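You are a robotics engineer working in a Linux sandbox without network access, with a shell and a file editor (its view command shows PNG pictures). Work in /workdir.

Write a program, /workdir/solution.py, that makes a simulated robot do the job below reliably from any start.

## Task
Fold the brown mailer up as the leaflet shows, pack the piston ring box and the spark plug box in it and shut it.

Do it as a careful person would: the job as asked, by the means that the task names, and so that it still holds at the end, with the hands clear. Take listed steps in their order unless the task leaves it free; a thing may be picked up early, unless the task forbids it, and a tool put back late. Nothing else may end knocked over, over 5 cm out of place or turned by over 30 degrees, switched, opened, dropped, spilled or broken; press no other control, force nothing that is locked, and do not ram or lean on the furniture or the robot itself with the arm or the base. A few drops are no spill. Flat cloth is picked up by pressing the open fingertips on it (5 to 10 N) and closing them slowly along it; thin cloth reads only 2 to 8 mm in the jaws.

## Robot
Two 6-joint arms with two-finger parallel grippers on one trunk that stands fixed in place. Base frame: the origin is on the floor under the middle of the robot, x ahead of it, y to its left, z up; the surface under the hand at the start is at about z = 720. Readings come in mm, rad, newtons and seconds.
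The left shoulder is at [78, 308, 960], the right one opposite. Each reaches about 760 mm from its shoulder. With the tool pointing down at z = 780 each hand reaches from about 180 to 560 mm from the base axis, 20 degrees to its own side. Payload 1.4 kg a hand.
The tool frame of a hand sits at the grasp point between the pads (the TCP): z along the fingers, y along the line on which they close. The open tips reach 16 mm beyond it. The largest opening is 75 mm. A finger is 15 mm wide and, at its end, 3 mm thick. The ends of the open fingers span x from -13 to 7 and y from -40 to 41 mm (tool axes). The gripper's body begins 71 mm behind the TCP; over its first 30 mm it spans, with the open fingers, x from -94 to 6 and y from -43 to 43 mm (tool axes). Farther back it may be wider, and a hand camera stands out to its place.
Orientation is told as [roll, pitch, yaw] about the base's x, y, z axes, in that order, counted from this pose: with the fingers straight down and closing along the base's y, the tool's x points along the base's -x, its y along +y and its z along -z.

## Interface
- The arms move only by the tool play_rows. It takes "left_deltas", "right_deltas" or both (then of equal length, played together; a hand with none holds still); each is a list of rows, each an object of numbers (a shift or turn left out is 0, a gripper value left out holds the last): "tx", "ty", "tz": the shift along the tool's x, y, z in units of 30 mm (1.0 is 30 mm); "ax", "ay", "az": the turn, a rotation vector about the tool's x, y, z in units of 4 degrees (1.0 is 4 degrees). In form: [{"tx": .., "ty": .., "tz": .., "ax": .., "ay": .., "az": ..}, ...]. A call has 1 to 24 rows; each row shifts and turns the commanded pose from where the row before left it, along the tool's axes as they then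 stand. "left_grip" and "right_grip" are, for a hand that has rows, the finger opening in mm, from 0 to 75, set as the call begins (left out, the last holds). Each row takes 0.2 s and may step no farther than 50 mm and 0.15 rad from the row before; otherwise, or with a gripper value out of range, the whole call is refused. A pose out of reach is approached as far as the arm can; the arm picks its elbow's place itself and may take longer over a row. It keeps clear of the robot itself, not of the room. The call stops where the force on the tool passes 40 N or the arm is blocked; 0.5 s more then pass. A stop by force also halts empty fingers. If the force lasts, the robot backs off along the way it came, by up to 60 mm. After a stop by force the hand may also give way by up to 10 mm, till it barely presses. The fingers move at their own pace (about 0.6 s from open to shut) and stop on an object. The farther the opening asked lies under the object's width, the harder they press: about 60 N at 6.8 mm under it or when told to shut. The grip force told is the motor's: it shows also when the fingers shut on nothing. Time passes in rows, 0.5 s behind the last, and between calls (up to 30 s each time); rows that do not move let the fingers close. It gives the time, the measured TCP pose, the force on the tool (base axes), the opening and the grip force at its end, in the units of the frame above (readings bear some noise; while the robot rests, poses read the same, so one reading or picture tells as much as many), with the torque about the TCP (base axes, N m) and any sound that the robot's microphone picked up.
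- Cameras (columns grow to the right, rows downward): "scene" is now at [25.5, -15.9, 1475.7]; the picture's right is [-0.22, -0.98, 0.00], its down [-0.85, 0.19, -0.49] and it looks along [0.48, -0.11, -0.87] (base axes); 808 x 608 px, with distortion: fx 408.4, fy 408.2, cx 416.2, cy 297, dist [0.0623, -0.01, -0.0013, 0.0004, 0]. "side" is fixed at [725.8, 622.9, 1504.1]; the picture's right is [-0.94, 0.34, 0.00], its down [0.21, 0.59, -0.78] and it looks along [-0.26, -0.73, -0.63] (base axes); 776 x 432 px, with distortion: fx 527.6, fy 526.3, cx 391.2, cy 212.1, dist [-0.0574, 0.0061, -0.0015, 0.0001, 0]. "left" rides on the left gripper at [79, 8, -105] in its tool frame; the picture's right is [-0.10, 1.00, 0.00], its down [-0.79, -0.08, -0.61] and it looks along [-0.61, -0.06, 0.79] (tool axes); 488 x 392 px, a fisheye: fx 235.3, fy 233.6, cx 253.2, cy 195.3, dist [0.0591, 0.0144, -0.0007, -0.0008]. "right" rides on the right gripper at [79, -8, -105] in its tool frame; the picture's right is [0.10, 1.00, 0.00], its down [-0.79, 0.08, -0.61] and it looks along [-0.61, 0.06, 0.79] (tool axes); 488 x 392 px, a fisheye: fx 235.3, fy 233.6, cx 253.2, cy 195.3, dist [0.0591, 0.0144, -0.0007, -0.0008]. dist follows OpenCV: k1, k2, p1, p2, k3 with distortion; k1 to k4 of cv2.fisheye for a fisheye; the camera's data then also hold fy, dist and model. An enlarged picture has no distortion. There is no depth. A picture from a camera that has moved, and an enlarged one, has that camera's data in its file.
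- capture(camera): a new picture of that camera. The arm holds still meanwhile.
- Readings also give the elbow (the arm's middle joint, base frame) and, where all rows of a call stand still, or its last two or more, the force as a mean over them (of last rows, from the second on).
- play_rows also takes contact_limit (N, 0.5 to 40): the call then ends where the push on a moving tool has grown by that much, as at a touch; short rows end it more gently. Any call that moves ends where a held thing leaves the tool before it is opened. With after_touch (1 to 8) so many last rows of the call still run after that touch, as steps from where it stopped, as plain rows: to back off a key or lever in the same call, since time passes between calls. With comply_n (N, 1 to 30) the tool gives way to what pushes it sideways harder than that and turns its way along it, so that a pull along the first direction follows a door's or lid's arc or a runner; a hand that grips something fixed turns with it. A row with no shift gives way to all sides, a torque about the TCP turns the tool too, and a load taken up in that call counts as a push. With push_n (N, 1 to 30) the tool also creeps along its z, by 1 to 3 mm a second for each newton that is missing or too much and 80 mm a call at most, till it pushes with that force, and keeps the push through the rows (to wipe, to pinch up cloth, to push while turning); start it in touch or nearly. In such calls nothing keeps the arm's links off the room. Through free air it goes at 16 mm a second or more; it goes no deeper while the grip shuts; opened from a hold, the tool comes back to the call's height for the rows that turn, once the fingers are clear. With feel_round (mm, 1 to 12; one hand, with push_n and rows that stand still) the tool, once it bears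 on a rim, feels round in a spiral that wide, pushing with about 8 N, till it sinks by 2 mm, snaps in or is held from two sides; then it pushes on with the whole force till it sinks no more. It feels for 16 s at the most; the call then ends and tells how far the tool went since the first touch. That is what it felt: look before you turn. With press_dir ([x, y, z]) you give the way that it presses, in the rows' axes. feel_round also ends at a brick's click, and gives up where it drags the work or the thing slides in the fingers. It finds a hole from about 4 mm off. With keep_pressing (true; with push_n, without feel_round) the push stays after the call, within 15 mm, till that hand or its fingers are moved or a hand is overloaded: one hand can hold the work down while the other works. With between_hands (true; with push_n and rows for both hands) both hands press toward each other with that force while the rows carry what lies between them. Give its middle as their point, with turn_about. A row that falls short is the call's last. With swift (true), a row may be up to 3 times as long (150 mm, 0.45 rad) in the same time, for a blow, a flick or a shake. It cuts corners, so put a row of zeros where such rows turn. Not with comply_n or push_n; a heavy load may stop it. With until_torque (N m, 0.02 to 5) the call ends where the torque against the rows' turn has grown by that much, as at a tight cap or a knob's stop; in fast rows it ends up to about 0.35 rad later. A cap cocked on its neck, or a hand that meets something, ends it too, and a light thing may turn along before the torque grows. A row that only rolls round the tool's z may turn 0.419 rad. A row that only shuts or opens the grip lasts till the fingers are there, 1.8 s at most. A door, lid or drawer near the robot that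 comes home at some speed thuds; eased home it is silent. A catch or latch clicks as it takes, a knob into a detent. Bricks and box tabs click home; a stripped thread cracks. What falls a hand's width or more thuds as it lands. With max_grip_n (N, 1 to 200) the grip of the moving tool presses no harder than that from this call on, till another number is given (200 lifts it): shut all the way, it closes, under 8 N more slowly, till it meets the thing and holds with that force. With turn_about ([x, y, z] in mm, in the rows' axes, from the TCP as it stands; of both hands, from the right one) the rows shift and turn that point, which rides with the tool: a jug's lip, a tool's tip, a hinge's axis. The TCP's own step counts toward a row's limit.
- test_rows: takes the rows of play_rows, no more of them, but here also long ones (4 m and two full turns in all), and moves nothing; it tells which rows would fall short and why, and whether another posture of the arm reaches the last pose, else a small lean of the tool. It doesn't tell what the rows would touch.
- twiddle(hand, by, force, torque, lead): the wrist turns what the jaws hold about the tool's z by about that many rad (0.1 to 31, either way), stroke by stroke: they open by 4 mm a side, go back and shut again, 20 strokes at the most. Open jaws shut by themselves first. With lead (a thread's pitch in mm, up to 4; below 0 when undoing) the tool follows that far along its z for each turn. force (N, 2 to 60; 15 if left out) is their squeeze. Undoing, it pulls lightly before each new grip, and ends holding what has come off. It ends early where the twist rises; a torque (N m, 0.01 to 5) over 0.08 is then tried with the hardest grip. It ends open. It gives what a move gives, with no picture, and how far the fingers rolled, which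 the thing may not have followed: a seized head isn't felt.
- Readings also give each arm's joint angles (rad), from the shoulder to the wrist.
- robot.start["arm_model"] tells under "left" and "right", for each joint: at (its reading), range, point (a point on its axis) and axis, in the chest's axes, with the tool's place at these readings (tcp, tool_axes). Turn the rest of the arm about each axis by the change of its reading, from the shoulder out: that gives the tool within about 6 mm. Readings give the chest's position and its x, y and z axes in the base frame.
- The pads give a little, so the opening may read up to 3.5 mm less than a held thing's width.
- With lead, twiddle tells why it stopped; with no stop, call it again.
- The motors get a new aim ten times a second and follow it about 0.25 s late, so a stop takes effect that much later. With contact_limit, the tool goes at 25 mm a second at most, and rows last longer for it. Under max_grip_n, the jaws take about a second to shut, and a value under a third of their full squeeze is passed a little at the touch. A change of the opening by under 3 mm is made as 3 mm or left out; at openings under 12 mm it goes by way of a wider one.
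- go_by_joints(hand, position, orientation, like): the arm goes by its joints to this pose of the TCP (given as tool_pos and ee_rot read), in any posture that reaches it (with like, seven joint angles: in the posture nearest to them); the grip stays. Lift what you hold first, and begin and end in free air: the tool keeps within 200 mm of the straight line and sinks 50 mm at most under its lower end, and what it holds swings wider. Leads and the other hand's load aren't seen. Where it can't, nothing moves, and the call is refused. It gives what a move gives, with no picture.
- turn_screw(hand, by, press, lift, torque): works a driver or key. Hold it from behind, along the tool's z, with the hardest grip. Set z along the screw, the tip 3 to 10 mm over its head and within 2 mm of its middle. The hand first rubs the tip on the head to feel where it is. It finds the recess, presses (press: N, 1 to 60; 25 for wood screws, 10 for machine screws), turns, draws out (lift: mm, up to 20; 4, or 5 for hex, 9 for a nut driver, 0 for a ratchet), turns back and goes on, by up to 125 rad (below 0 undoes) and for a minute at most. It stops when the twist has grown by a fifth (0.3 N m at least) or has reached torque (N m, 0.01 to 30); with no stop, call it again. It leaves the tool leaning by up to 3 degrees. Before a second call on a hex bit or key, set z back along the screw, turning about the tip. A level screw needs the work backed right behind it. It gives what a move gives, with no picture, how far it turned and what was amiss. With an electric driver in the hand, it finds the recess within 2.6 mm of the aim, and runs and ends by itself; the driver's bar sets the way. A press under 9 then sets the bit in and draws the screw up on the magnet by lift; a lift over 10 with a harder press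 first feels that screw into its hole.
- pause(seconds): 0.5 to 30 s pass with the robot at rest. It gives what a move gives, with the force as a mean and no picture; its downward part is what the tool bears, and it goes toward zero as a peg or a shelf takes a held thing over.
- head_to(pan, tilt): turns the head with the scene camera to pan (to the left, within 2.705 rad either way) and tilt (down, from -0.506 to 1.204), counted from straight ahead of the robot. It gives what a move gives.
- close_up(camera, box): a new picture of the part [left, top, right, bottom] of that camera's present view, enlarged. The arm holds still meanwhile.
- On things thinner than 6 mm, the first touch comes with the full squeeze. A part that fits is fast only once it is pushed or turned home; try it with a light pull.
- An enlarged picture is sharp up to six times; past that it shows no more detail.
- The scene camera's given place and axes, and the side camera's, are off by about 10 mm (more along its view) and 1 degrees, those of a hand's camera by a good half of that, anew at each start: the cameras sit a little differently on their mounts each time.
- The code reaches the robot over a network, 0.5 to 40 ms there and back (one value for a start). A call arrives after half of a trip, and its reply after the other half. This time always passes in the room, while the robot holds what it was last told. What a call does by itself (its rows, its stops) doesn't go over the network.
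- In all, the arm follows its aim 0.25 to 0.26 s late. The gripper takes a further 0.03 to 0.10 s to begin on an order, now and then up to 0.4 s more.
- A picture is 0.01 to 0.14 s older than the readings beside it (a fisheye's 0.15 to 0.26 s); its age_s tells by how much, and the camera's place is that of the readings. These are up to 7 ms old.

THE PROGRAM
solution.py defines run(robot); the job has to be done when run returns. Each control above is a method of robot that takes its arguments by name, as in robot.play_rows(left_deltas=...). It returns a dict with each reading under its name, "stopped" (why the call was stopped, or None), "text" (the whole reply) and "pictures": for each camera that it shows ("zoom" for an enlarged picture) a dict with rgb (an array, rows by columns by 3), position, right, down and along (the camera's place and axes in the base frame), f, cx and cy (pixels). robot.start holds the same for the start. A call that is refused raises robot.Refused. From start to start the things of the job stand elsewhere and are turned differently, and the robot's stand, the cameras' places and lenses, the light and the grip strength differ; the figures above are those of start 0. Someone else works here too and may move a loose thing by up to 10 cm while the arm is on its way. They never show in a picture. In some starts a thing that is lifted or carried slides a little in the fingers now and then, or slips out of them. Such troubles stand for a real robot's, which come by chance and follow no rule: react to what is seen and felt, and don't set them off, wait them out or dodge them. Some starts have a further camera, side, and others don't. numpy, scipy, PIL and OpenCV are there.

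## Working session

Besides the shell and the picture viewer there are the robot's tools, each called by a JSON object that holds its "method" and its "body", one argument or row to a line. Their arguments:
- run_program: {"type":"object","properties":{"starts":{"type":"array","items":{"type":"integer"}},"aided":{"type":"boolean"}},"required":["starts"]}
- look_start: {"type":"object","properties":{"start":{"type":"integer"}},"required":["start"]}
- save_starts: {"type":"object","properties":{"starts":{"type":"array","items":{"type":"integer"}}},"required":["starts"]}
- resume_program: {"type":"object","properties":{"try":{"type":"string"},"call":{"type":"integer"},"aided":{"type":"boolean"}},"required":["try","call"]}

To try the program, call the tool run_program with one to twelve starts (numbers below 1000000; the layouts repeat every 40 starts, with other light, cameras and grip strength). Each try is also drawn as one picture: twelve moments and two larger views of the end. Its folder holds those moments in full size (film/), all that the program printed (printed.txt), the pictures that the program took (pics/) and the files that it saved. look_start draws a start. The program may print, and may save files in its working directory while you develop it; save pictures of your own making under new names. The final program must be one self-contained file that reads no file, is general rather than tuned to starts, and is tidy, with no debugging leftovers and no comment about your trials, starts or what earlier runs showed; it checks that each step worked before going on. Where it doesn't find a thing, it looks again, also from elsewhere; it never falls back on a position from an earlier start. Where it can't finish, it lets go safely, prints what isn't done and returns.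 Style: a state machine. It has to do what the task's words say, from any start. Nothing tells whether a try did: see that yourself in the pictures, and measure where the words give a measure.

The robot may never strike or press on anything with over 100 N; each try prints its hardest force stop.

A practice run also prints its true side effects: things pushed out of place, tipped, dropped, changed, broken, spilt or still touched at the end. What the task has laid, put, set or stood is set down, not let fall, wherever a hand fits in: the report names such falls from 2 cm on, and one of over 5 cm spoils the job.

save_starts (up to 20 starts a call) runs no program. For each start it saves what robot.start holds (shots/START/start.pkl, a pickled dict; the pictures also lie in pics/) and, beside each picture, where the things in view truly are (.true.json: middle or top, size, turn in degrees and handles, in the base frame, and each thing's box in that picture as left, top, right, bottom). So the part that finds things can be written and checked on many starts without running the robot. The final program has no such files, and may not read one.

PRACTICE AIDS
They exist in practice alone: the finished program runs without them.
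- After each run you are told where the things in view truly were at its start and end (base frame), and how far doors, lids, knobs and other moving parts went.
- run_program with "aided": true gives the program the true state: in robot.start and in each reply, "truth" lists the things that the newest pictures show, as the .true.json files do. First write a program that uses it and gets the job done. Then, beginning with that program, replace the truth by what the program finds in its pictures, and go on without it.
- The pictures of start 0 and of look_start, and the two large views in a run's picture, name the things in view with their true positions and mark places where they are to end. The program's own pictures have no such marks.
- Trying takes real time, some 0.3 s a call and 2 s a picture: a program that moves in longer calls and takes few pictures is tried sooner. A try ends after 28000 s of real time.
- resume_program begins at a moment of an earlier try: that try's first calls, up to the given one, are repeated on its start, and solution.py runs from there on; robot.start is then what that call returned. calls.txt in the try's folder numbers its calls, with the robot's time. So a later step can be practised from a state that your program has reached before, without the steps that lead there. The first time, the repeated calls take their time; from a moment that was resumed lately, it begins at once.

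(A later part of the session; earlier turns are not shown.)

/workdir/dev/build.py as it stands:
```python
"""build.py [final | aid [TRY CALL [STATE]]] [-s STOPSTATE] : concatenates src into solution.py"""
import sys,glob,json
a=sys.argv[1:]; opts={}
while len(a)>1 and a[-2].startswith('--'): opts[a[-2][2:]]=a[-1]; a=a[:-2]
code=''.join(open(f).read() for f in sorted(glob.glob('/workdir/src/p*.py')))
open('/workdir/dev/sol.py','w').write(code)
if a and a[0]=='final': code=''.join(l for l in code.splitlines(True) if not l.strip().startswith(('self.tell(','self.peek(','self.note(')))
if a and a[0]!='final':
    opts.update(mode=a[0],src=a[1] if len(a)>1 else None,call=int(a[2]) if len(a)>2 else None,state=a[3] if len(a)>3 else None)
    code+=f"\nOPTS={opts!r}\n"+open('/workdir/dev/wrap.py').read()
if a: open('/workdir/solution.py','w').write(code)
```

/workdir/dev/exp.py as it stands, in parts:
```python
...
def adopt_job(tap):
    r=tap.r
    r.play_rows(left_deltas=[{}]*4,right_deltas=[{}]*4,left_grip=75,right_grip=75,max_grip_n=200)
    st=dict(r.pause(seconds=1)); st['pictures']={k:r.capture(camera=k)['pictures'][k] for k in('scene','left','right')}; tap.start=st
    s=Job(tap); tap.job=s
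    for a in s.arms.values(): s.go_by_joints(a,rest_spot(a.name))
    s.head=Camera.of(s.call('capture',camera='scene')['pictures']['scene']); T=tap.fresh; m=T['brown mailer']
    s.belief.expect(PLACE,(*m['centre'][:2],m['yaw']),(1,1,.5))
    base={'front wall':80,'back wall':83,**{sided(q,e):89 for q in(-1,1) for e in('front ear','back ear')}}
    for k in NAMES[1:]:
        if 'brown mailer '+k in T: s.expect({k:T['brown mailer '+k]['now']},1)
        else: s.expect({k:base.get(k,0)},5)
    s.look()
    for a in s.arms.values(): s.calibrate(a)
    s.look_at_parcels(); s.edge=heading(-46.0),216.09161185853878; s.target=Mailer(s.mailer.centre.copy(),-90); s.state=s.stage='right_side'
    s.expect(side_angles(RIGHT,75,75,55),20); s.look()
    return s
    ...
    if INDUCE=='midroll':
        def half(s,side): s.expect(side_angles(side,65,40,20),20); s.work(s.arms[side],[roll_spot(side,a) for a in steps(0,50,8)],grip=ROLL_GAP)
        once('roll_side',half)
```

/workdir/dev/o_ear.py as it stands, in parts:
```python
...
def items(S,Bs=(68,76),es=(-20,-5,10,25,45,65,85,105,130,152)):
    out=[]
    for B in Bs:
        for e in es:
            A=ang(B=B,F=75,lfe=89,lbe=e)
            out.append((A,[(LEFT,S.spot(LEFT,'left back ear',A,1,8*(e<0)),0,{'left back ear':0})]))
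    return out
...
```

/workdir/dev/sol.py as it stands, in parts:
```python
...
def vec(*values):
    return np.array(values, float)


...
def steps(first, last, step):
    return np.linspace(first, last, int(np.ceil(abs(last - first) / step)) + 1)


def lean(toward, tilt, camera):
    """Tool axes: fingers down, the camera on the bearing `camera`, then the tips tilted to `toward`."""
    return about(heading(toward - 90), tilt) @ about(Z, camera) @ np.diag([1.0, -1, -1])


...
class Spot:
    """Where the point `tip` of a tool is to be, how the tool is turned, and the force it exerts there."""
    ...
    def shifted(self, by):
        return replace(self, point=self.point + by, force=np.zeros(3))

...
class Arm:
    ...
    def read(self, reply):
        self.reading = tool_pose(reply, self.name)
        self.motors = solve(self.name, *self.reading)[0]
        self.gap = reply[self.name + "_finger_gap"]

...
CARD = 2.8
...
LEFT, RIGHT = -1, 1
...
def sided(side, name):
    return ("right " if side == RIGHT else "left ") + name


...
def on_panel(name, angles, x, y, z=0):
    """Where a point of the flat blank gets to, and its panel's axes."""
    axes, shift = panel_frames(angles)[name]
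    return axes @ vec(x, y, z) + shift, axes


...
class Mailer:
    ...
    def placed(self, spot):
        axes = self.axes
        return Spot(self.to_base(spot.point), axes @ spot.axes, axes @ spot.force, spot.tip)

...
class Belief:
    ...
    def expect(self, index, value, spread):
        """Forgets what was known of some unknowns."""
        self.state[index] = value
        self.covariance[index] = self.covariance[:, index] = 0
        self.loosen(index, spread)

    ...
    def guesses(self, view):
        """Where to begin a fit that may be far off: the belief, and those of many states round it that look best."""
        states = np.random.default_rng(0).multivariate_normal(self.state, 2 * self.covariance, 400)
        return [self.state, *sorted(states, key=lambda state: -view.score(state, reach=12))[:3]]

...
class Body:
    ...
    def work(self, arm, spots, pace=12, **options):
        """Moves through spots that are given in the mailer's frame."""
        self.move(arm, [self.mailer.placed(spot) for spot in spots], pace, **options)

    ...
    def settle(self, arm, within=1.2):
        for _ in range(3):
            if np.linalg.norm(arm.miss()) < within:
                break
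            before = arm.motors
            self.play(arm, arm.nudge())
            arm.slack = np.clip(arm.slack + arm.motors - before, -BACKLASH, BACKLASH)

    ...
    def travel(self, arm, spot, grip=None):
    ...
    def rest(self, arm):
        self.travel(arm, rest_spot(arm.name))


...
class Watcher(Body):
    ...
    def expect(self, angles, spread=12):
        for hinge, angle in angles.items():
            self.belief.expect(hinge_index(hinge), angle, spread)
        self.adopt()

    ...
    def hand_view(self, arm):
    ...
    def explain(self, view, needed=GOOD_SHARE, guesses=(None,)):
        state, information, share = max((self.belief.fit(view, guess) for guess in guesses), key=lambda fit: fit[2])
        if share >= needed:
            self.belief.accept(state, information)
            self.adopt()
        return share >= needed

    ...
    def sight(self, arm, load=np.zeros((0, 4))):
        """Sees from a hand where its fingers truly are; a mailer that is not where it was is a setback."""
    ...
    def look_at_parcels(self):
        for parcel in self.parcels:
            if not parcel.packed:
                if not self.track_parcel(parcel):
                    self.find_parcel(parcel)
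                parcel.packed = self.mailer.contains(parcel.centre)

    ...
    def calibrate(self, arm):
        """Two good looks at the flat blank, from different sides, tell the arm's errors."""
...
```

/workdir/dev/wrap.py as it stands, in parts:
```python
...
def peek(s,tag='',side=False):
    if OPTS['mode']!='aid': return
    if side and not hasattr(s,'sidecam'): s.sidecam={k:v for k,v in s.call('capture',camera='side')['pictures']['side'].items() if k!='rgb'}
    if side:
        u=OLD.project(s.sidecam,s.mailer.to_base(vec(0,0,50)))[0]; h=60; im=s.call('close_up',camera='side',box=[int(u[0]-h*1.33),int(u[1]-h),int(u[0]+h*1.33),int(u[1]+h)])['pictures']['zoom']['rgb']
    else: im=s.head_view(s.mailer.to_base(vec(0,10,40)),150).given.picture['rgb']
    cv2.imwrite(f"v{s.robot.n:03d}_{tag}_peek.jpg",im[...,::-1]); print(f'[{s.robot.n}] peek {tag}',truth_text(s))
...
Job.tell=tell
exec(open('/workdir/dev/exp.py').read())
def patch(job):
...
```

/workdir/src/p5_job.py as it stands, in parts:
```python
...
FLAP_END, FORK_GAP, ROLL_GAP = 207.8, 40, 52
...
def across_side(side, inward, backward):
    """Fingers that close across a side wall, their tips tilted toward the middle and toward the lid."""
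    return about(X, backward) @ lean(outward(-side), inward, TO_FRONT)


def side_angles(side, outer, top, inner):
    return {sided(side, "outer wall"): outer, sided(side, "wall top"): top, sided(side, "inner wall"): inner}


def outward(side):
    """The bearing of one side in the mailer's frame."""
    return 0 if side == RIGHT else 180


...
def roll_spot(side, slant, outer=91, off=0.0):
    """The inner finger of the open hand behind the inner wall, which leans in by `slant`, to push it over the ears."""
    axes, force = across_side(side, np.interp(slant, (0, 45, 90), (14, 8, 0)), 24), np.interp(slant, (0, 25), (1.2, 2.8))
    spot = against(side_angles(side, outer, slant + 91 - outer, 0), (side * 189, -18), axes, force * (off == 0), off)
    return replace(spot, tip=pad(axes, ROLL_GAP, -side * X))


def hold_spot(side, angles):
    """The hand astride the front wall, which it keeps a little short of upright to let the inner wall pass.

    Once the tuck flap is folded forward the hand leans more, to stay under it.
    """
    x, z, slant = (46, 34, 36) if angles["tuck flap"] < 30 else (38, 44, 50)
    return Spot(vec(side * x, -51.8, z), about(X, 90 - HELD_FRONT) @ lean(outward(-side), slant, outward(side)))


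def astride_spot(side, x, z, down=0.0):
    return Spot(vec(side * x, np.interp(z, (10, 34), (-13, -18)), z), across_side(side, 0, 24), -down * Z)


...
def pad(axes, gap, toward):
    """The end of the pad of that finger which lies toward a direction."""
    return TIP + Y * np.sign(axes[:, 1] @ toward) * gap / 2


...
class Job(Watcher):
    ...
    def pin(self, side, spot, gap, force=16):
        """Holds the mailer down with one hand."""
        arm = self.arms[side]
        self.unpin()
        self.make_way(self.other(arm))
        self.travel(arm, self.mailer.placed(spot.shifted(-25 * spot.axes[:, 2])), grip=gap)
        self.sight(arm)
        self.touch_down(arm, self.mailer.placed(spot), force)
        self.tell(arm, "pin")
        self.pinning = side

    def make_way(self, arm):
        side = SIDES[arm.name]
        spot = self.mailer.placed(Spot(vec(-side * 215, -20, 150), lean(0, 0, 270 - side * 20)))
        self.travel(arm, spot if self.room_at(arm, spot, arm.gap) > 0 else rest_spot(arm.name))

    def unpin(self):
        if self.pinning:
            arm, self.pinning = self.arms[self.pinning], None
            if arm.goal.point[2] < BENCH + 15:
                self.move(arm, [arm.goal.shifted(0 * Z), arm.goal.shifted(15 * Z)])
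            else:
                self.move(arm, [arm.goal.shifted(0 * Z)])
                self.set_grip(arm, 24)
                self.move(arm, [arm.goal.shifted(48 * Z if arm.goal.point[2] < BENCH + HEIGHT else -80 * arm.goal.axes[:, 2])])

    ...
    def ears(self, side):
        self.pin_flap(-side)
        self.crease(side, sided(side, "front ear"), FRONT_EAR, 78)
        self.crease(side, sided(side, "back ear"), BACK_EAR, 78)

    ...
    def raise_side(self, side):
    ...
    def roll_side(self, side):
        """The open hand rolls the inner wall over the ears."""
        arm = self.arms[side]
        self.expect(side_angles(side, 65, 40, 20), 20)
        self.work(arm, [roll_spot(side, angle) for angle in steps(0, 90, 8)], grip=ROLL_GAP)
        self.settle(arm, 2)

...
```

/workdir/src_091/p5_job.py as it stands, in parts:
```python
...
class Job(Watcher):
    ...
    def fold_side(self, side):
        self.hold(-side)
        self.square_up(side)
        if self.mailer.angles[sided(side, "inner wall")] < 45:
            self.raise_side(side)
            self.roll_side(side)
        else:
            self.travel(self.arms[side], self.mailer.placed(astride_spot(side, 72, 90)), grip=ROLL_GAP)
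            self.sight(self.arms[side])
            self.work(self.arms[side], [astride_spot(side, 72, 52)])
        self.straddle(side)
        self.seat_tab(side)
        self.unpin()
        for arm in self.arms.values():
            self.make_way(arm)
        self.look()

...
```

View /workdir/view/a.png

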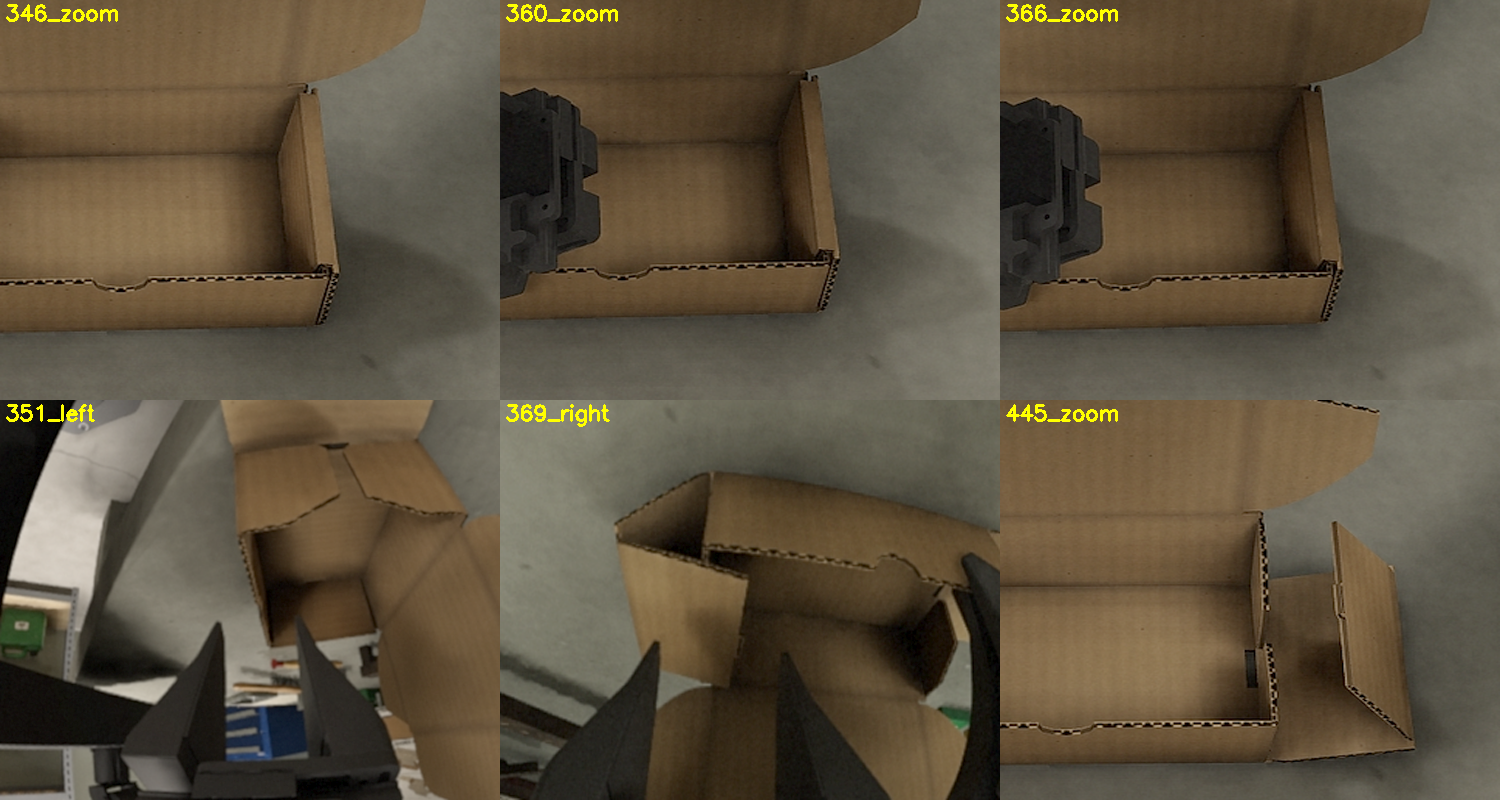

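```bash
cd /workdir; cp src_091/p5_job.py src/p5_job.py; python3 - <<'E'
def sub(f,a,b):
    s=open(f).read(); assert s.count(a)==1,(f,a); open(f,'w').write(s.replace(a,b))
P5='src/p5_job.py'
sub(P5,'''def hold_spot(side, angles):''','''def scoop_spot(side, outer, gap):
    """The outer finger of the open hand behind an outer wall; the hand leans, so that its inner finger is over the ears."""
    axes = across_side(side, 43, 21)
    place, panel = on_panel(sided(side, "outer wall"), side_angles(side, outer, 0, 0), side * 134, -14, -CARD)
    return Spot(place, axes, 2 * panel[:, 2], pad(axes, gap, side * X))


def hold_spot(side, angles):''')
sub(P5,'''        arm = self.arms[side]
        self.work(arm, [roll_spot(side, angle) for angle in steps(0, 90, 8)], grip=ROLL_GAP)
        self.settle(arm, 2)
        self.expect(side_angles(side, 85, 75, 75), 12)

    def straddle(self, side):
        """It goes down astride of the rolled wall and gathers it in between the fingers."""
        arm = self.arms[side]
''','''        arm = self.arms[side]
        self.expect(side_angles(side, 55, 35, 20), 20)
        self.work(arm, [roll_spot(side, angle) for angle in steps(0, 90, 8)], grip=ROLL_GAP)
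        self.settle(arm, 2)

    def scoop_side(self, side):
        """A wall that is rolled but not locked may spring out at any time; this draws it upright wherever it leans."""
        arm, first = self.arms[side], np.clip(self.mailer.angles[sided(side, "outer wall")] - 15, 14, 32)
        outside = scoop_spot(side, first, 75).shifted(10 * side * X)
        self.travel(arm, self.mailer.placed(outside.shifted(45 * Z)), grip=75)
        self.sight(arm)
        self.work(arm, [outside])
        self.peek("outside")
        self.work(arm, [scoop_spot(side, angle, 75) for angle in steps(first, 91, 8)], pace=8)
        self.peek("scooped")
        self.work(arm, [scoop_spot(side, 91, ROLL_GAP)], pace=4, grip=ROLL_GAP, squeeze=12)
        self.peek("closed")

    def straddle(self, side):
        """The open hand goes down astride of the rolled wall and gathers it in between the fingers."""
        arm = self.arms[side]
        self.expect(side_angles(side, 65, 80, 60), 22)
''')
sub(P5,'''        if self.mailer.angles[sided(side, "inner wall")] < 45:
            self.raise_side(side)
            self.roll_side(side)
        else:
            self.travel(self.arms[side], self.mailer.placed(astride_spot(side, 72, 90)), grip=ROLL_GAP)
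            self.sight(self.arms[side])
            self.work(self.arms[side], [astride_spot(side, 72, 52)])
''','''        if sum(self.mailer.angles[sided(side, hinge)] for hinge in ("wall top", "inner wall")) < 55:
            self.raise_side(side)
            self.roll_side(side)
        else:
            self.scoop_side(side)
''')
sub('dev/exp.py',"    for a in s.arms.values(): s.calibrate(a)\n    s.look_at_parcels(); s.edge=","""    for q,a in s.arms.items():
        for cam in(outward(q),270):
            s.travel(a,s.mailer.placed(Spot(vec(q*215,-30,130),lean(outward(-q),30,cam))),grip=75); v=s.hand_view(a); s.explain(v,.5,s.belief.guesses(v))
        s.rest(a)
    s.look_at_parcels(); s.edge=""")
sub('dev/exp.py',"s.expect(side_angles(RIGHT,75,75,55),20)","s.expect(side_angles(RIGHT,65,80,60),22)")
sub('dev/exp.py',"s.expect(side_angles(side,65,40,20),20)","s.expect(side_angles(side,55,35,20),20)")
E
python3 dev/build.py aid 085_start17 318 --stop pack --patience 2 --auto 1 --induce straddle
```

```text
(no output)
```

{"method": "resume_program", "body": {
  "try": "092_start34",
  "call": 301,
  "aided": true
}}

```text
start 34: the program ran to its end; ended at 781 s after 86 calls; force stops 0; side effects: none; picture: runs/094_start34/film.png
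truly, at the start (base frame, mm): brown mailer middle [372.0, -104.0, 721.0], turned -173.0 degrees; piston ring box middle [620.0, 116.0, 728.0], turned 124.0 degrees; brown mailer inside top [372.0, -108.0, 723.0], turned -173.0 degrees; spark plug box middle [437.0, 75.0, 730.0], turned -142.0 degrees; brown mailer right outer wall middle [257.0, -119.0, 721.0], turned to -0.0 degrees (shut 90.0, open 0.0); brown mailer right back ear middle [278.0, -196.0, 721.0], turned to 0.0 degrees (shut 90.0, open 0.0); brown mailer right wall top middle [224.0, -123.0, 721.0], turned to -0.0 degrees (shut 90.0, open 0.0); brown mailer back wall middle [382.0, -184.0, 721.0], turned to -0.0 degrees (shut 90.0, open 0.0); brown mailer right front ear middle [258.0, -40.0, 721.0], turned to -0.0 degrees (shut 90.0, open 0.0); brown mailer front wall middle [361.0, -25.0, 721.0], turned to 0.0 degrees (shut 90.0, open 0.0); brown mailer right inner wall middle [193.0, -128.0, 721.0], turned to -0.0 degrees (shut 90.0, open 0.0); brown mailer right lid wing middle [297.0, -274.0, 721.0], turned to 0.0 degrees (shut 90.0, open 0.0); brown mailer lid middle [392.0, -261.0, 721.0], turned to -0.0 degrees (shut 90.0, open 0.0); brown mailer left outer wall middle [486.0, -89.0, 721.0], turned to -0.0 degrees (shut 90.0, open 0.0); brown mailer left back ear middle [485.0, -169.0, 721.0], turned to 0.0 degrees (shut 90.0, open 0.0); brown mailer left front ear middle [465.0, -13.0, 721.0], turned to -0.0 degrees (shut 90.0, open 0.0)
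truly, at the end (base frame, mm): brown mailer middle [283.0, -361.0, 756.0], turned -92.0 degrees; piston ring box middle [640.0, 192.0, 728.0], turned 170.0 degrees; brown mailer inside top [286.0, -361.0, 754.0], turned -92.0 degrees; spark plug box middle [636.0, 280.0, 730.0], turned 177.0 degrees; brown mailer right front ear middle [278.0, -444.0, 800.0], turned to 87.9 degrees (shut 90.0, open 0.0); brown mailer front wall middle [263.0, -361.0, 814.0], turned to 83.1 degrees (shut 90.0, open 0.0); brown mailer right inner wall middle [324.0, -458.0, 802.0], turned to 60.3 degrees (shut 90.0, open 0.0); brown mailer right wall top middle [313.0, -484.0, 792.0], turned to 44.6 degrees (shut 90.0, open 0.0); brown mailer right outer wall middle [295.0, -466.0, 772.0], turned to 51.3 degrees (shut 90.0, open 0.0); brown mailer right back ear middle [326.0, -445.0, 755.0], turned to 88.0 degrees (shut 90.0, open 0.0); brown mailer right lid wing middle [404.0, -461.0, 785.0], turned to -0.0 degrees (shut 90.0, open 0.0); brown mailer lid middle [406.0, -365.0, 785.0], turned to -0.2 degrees (shut 90.0, open 0.0); brown mailer left front ear middle [281.0, -268.0, 802.0], turned to 61.9 degrees (shut 90.0, open 0.0); brown mailer back wall middle [343.0, -363.0, 739.0], turned to 79.7 degrees (shut 90.0, open 0.0); brown mailer tuck flap middle [466.0, -367.0, 830.0], turned to 0.9 degrees (shut 90.0, open 0.0); brown mailer left back ear middle [331.0, -280.0, 756.0], turned to 90.6 degrees (shut 90.0, open 0.0)
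truly, parts that move: brown mailer right outer wall turns from 90 (shut) to 0 (open) degrees: -0 at the start, -0 to 90.4 on the way, 51.3 at the end; brown mailer right back ear turns from 90 (shut) to 0 (open) degrees: 0 at the start, 0 to 90.2 on the way, 88 at the end; brown mailer right wall top turns from 90 (shut) to 0 (open) degrees: -0 at the start, -0 to 76.4 on the way, 44.6 at the end; brown mailer back wall turns from 90 (shut) to 0 (open) degrees: -0 at the start, -0 to 87.3 on the way, 79.7 at the end; brown mailer right front ear turns from 90 (shut) to 0 (open) degrees: -0 at the start, -0 to 90.2 on the way, 87.9 at the end; brown mailer front wall turns from 90 (shut) to 0 (open) degrees: 0 at the start, 0 to 91.9 on the way, 83.1 at the end; brown mailer right inner wall turns from 90 (shut) to 0 (open) degrees: -0 at the start, -0 to 106.1 on the way, 60.3 at the end; brown mailer right lid wing turns from 90 (shut) to 0 (open) degrees: 0 at the start, 0 to 0 on the way, -0 at the end
3
[43] peek scooped box 424,-29,1 -91 t0 | F=85 B=87 lfe=89 lbe=91 rfe=90 rbe=90 ro=90 rt=55 ri=60
[45] peek closed box 425,-29,1 -91 t0 | F=86 B=87 lfe=89 lbe=91 rfe=90 rbe=90 ro=90 rt=55 ri=60
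   [46] astride r goal [ 63. -18.  34.] miss [-3.7  5.7  6.6] F [-0.9 -1.8  1.8] gap 51.7 0.4
[51] peek low box 425,-29,1 -91 t0 | F=86 B=87 lfe=89 lbe=91 rfe=89 rbe=89 ro=88 rt=76 ri=85
[51] Setback in right_side: induced
== [51] recover 07:09:25 t=695 cpu=14
[60] LOOK 0.00 box 295,-365,130 -86 t21 | F=86[84] B=86 lfe=62[90] lbe=91 rfe=88 rbe=88 ro=79[65] rt=29[80] ri=96[60]
[60] LOOK 0.00 box 295,-365,130 -86 t21 | F=86[84] B=86 lfe=62[90] lbe=91 rfe=88 rbe=88 ro=79[65] rt=29[80] ri=96[60]
[61] LOOK 0.32 box 295,-364,131 -86 t21 | F=86[84] B=86 lfe=62[90] lbe=91 rfe=88 rbe=88 ro=79[65] rt=29[80] ri=96[60]
[61] LOOK 0.57 box 295,-364,131 -86 t21 | F=86[111] B=86[106] lid=1[10] lfe=62[88] lbe=91[84] rfe=88 rbe=88 ro=79[54] rt=29[72] ri=96[54]
[62] LOOK 0.47 box 295,-364,131 -86 t20 | F=86[111] B=86[106] lid=1[10] lfe=62[88] lbe=91[84] rfe=88 rbe=88 ro=80[54] rt=30[72] ri=95[54]
[62] LOOK 0.49 box 295,-364,131 -86 t20 | F=86[111] B=86[106] lid=1[10] lfe=62[88] lbe=91[84] rfe=88 rbe=88 ro=80[54] rt=30[72] ri=95[54]
== [64] park 07:10:12 t=712 cpu=27
== [64] drag 07:10:12 t=712 cpu=27
[65] Setback in drag: the left hand cannot reach [ 325. -364.  802.]
== [65] recover 07:10:13 t=726 cpu=27
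[70] LOOK 0.44 box 298,-363,137 -88 t20 | F=86[111] B=86[106] lid=1[10] lfe=62[88] lbe=91[84] rfe=88 rbe=88 ro=80[54] rt=31[72] ri=94[54]
[70] LOOK 0.51 box 298,-363,137 -88 t20 | F=86[111] B=86[106] lid=1[10] lfe=62[88] lbe=91[84] rfe=88 rbe=88 ro=80[54] rt=31[72] ri=94[54]
[71] LOOK 0.16 box 298,-362,137 -88 t20 | F=86[111] B=86[106] lid=1[10] lfe=62[88] lbe=91[84] rfe=88 rbe=88 ro=80[54] rt=31[72] ri=94[54]
[71] LOOK 0.19 box 298,-362,137 -88 t20 | F=86[111] B=86[106] lid=1[10] lfe=62[88] lbe=91[84] rfe=88 rbe=88 ro=80[54] rt=31[72] ri=94[54]
[71] LOOK 0.21 box 298,-362,137 -88 t20 | F=86[111] B=86[106] lid=1[10] lfe=62[88] lbe=91[84] rfe=88 rbe=88 ro=80[54] rt=31[72] ri=94[54]
[74] sight l 0.28 corr [ 0.7 -0.1 -0.1]
[74] sight l 0.25 corr [ 0.2  1.4 -0.1]
[74] sight l 0.28 corr [ 9.   9.6 -0.2]
[77] sight r 0.19 corr [-0.8  3.6  0. ]
[77] sight r 0.17 corr [ 1.7 10.8  0.1]
[77] sight r 0.16 corr [-3.1 -3.3  0.1]
[77] Setback in recover: the mailer is nowhere to be seen
Not done: right side, left side, pack, tuck flap, first wing, second wing, shut
END 81 recover 07:11:32 cpu=60
```

```bash
cd /workdir; md5sum solution.py solution_092_final.py.bak; ls; wc -l src/*.py; diff -r src src_091 | head -200
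```

```text
719af8c350f841d125c9b102ce689bb8  solution.py
19958e1836bef90f24e4e7a4ab8e8aab  solution_092_final.py.bak
__pycache__
dev
pics
runs
shots
solution.py
solution_092_final.py.bak
src
src_081
src_085
src_087
src_091
src_ctx11
src_ctx12
src_ctx13_start
src_ctx14_start
src_ctx15_start
start0
view
   310 src/p1_arm.py
   197 src/p2_mailer.py
   469 src/p3_sight.py
   405 src/p4_motion.py
   946 src/p5_job.py
  2327 total
diff -r src/p4_motion.py src_091/p4_motion.py
45,49c45,46
<     def after_stop(self, moving, reason, first=False):
<         """A stop takes the load off both arms.
< 
<         It is harmless where card has merely left loose fingers, or a first jolt has left the holding hand in its place.
<         """
---
>     def after_stop(self, moving, reason):
>         """A stop takes the load off both arms; it is harmless where card has merely left loose fingers."""
53,54c50
<         jolted = first and holder and f"{holder.name} hand" in reason and np.linalg.norm(holder.miss()) < 12
<         if not (jolted or "left the tool" in reason) or holder in moving or any(parcel.held for parcel in self.parcels):
---
>         if "left the tool" not in reason or holder in moving or any(parcel.held for parcel in self.parcels):
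71c67
<         for calls in range(15):
---
>         for _ in range(15):
82c78
<                 self.after_stop(played, hitch, calls == 0)
---
>                 self.after_stop(played, hitch)
diff -r src/p5_job.py src_091/p5_job.py
89,95d88
< def scoop_spot(side, outer, gap):
<     """The outer finger of the open hand behind an outer wall; the hand leans, so that its inner finger is over the ears."""
<     axes = across_side(side, 43, 21)
<     place, panel = on_panel(sided(side, "outer wall"), side_angles(side, outer, 0, 0), side * 134, -14, -CARD)
<     return Spot(place, axes, 2 * panel[:, 2], pad(axes, gap, side * X))
< 
< 
711d703
<         self.expect(side_angles(side, 55, 35, 20), 20)
714,726c706
< 
<     def scoop_side(self, side):
<         """A wall that is rolled but not locked may spring out at any time; this draws it upright wherever it leans."""
<         arm, first = self.arms[side], np.clip(self.mailer.angles[sided(side, "outer wall")] - 15, 14, 32)
<         outside = scoop_spot(side, first, 75).shifted(10 * side * X)
<         self.travel(arm, self.mailer.placed(outside.shifted(45 * Z)), grip=75)
<         self.sight(arm)
<         self.work(arm, [outside])
<         self.peek("outside")
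<         self.work(arm, [scoop_spot(side, angle, 75) for angle in steps(first, 91, 8)], pace=8)
<         self.peek("scooped")
<         self.work(arm, [scoop_spot(side, 91, ROLL_GAP)], pace=4, grip=ROLL_GAP, squeeze=12)
<         self.peek("closed")
---
>         self.expect(side_angles(side, 85, 75, 75), 12)
729c709
<         """The open hand goes down astride of the rolled wall and gathers it in between the fingers."""
---
>         """It goes down astride of the rolled wall and gathers it in between the fingers."""
731d710
<         self.expect(side_angles(side, 65, 80, 60), 22)
765c744
<         if sum(self.mailer.angles[sided(side, hinge)] for hinge in ("wall top", "inner wall")) < 55:
---
>         if self.mailer.angles[sided(side, "inner wall")] < 45:
769c748,750
<             self.scoop_side(side)
---
>             self.travel(self.arms[side], self.mailer.placed(astride_spot(side, 72, 90)), grip=ROLL_GAP)
>             self.sight(self.arms[side])
>             self.work(self.arms[side], [astride_spot(side, 72, 52)])
```

```bash
cd /workdir; cp solution.py dev/solution_094_dev.py.bak; cp solution_092_final.py.bak solution.py; md5sum solution.py solution_092_final.py.bak; for d in runs/091_* runs/092_*; do [ -f $d/solution.py ] && md5sum $d/solution.py; done | awk '{print $1}' | sort | uniq -c
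python3 -m py_compile solution.py && echo compiles; wc -l solution.py
echo "--- imports"; grep -nE '^(import|from) ' solution.py
echo "--- file access / aids / debug"; grep -nE 'open\(|imread|imwrite|pickle|np\.load|np\.save|truth|\.peek\(|\.tell\(|\.note\(|TODO|XXX' solution.py
echo "--- mentions of trials"; grep -niE 'trial|earlier run|start ?[0-9]+|practice|aided|debug' solution.py
echo "--- prints"; grep -n 'print(' solution.py
echo "--- end"; tail -75 solution.py
```

```text
19958e1836bef90f24e4e7a4ab8e8aab  solution.py
19958e1836bef90f24e4e7a4ab8e8aab  solution_092_final.py.bak
     22 19958e1836bef90f24e4e7a4ab8e8aab
compiles
2284 solution.py
--- imports
6:import re
7:import time
8:from collections import Counter
9:from contextlib import suppress
10:from dataclasses import dataclass, field, replace
11:from itertools import islice, product, takewhile
13:import cv2
14:import numpy as np
15:from scipy.spatial.transform import Rotation
--- file access / aids / debug
--- mentions of trials
--- prints
1523:                print(f"Setback in {self.state}: {reason}")
1528:        print("The mailer is folded, packed and shut.")
1565:        print("Not done:", ", ".join(STAGES[STAGES.index(self.stage):]).replace("_", " "))
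1569:            print(f"The hands are not clear: {reason}")
--- end

    # -------------------------------------------------------------- shutting

    def hold_lid(self, side):
        self.make_way(self.arms[-side])
        self.travel(self.arms[side], self.mailer.placed(lid_hold_spot(side, 138, 135, 50)), grip=40)
        self.pinch(side, lid_hold_spot(side), 14)

    def tuck_flap(self):
        self.hold_lid(RIGHT)
        self.crease(LEFT, "tuck flap", TUCK_FLAP, 66)
        return "first_wing"

    def first_wing(self):
        if not self.pinning:
            self.hold_lid(RIGHT)
        self.crease(LEFT, "left lid wing", LID_WING, 86)
        return "second_wing"

    def second_wing(self):
        self.hold(LEFT)
        self.crease(RIGHT, "right lid wing", LAST_WING, 78)
        self.unpin()
        for arm in self.arms.values():
            self.make_way(arm)
        self.look()
        return "shut"

    def tuck_in(self, side):
        """The open hand takes the fold between lid and tuck flap, and swings it on till the flap is behind the front wall."""
        arm, lid, tuck = self.arms[side], self.mailer.angles["lid"], self.mailer.angles["tuck flap"]
        first = fold_spot(side, lid, tuck, 54)
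        self.travel(arm, self.mailer.placed(first.shifted(25 * Z)), grip=54)
        self.sight(arm)
        self.work(arm, [first.shifted(6 * Z)])
        self.settle(arm, 1.5)
        self.work(arm, [fold_spot(side, lid, angle, 54, 3 * min(1, (angle - tuck) / 15)) for angle in steps(tuck, 105, 6)],
                  pace=6)
        for least, tuck, gap, closing in ((10, 117, 43, 0.7), (25, 127, 33, 2)):
            self.work(arm, [fold_spot(side, max(lid, least), tuck, gap, 2.5, closing)], pace=6, grip=gap, squeeze=12)
        effort = self.drive(arm, lambda angle, effort: fold_spot(side, angle, 127, 33, 1.5, 2.5 * effort),
                            steps(max(lid, 25), 72, 5), 1, 0.07)
        for tilt, gap in ((29, 40), (15, 49), (0, 60)):
            effort = self.drive(arm, lambda angle, effort: lid_spot(side, angle, tilt, gap, 3.5 * effort),
                                [70], effort, 0.07, grip=gap)
        self.work(arm, [lid_spot(side, angle, 0, 60, 4 * effort) for angle in steps(70, 90, 5)], pace=5)

    def shut(self):
        lid, tuck = self.mailer.angles["lid"], self.mailer.angles["tuck flap"]
        spots = [lambda side: fold_spot(side, lid, tuck, 54).shifted(25 * Z), lambda side: fold_spot(side, 72, 127, 33)]
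        side = max(self.arms, key=lambda side: min(self.arms[side].margin(self.mailer.placed(spot(side))) for spot in spots))
        arm = self.arms[side]
        if lid < 74:
            self.tuck_in(side)
        else:
            self.travel(arm, self.mailer.placed(lid_spot(side, lid, 0, 60, 0).shifted(25 * Z)), grip=60)
            self.sight(arm)
            self.work(arm, [lid_spot(side, angle, 0, 60, 4) for angle in steps(lid, 90, 5)], pace=5)
        self.work(arm, [lid_spot(side, 90, 0, 60, 14)])
        self.call("pause", seconds=SETTING_TIME)
        self.work(arm, [lid_spot(side, 90, 0, 60, 0), lid_spot(side, 90, 0, 60, 0).shifted(50 * Z)], pace=8)
        self.expect({"lid": 88, "tuck flap": 90}, 3)
        self.travel(arm, self.mailer.placed(Spot(vec(side * 150, 0, 130), lean(outward(-side), 40, outward(side)))), grip=75)
        self.look()
        self.expect({"lid": 86}, 10)
        self.sight(arm)
        if self.mailer.angles["back wall"] + self.mailer.angles["lid"] < 173:
            raise Setback("the lid does not stay shut")
        for arm in self.arms.values():
            self.rest(arm)
        return "done"


def run(robot):
    Job(robot).run()
```

```bash
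cd /workdir; for d in runs/091_* runs/092_*; do [ -f $d/printed.txt ] && { echo "== $d"; cut -c1-170 $d/printed.txt | tail -14; }; done
```

```text
== runs/091_start107
The mailer is folded, packed and shut.
== runs/091_start123
Setback in left_ears: the left hand cannot reach [554.  36. 761.]
The mailer is folded, packed and shut.
== runs/091_start41
Setback in tuck_flap: the tuck flap springs back
The mailer is folded, packed and shut.
== runs/091_start44
The mailer is folded, packed and shut.
== runs/091_start45
The mailer is folded, packed and shut.
== runs/091_start48
Setback in park: the spark plug box is not where it was
The mailer is folded, packed and shut.
== runs/091_start50
The mailer is folded, packed and shut.
== runs/091_start53
Setback in left_side: the mailer has wandered off
Setback in pack: stopped in row 5 (left hand): the held thing left the tool; the commanded pose is now the measured one
The mailer is folded, packed and shut.
== runs/091_start59
The mailer is folded, packed and shut.
== runs/091_start61
Setback in tuck_flap: the mailer has wandered off
The mailer is folded, packed and shut.
== runs/091_start69
Setback in park: the spark plug box is not where it was
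Setback in tuck_flap: the tuck flap springs back
The mailer is folded, packed and shut.
== runs/091_start82
Setback in front_wall: stopped in row 1 (left hand): the held thing left the tool; the commanded pose is now the measured one
The mailer is folded, packed and shut.
== runs/092_start30
Setback in pack: the piston ring box is not where it was
The mailer is folded, packed and shut.
== runs/092_start31
Setback in back_wall: stopped in row 8 (right hand): the force on the tool passed its limit at 40 N (the readings are from after the stop); the commanded pose is now the 
Setback in pack: the piston ring box is not where it was
The mailer is folded, packed and shut.
== runs/092_start32
The mailer is folded, packed and shut.
== runs/092_start33
The mailer is folded, packed and shut.
== runs/092_start34
Setback in right_side: stopped in row 1 (left hand): the force on the tool passed its limit at 40 N (the readings are from after the stop); the commanded pose is now the 
Setback in right_side: the tab does not click
Setback in recover: stopped in row 2 (left hand): the force on the tool passed its limit at 40 N (the readings are from after the stop); the commanded pose is now the mea
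Setback in right_side: the tab does not click
Setback in right_side: the tab does not click
Setback in right_side: the tab does not click
Not done: right side, left side, pack, tuck flap, first wing, second wing, shut
== runs/092_start35
Setback in pack: the piston ring box is not where it was
The mailer is folded, packed and shut.
== runs/092_start36
Setback in park: the piston ring box is not where it was
The mailer is folded, packed and shut.
== runs/092_start37
Setback in park: the spark plug box is not where it was
The mailer is folded, packed and shut.
== runs/092_start38
The mailer is folded, packed and shut.
== runs/092_start39
Setback in drag: left hand out of reach, approached as far as the arm can: row 23 (row 23: the arm would meet the robot's body; short by 6.0 mm and 0.017 rad)
The mailer is folded, packed and shut.
```

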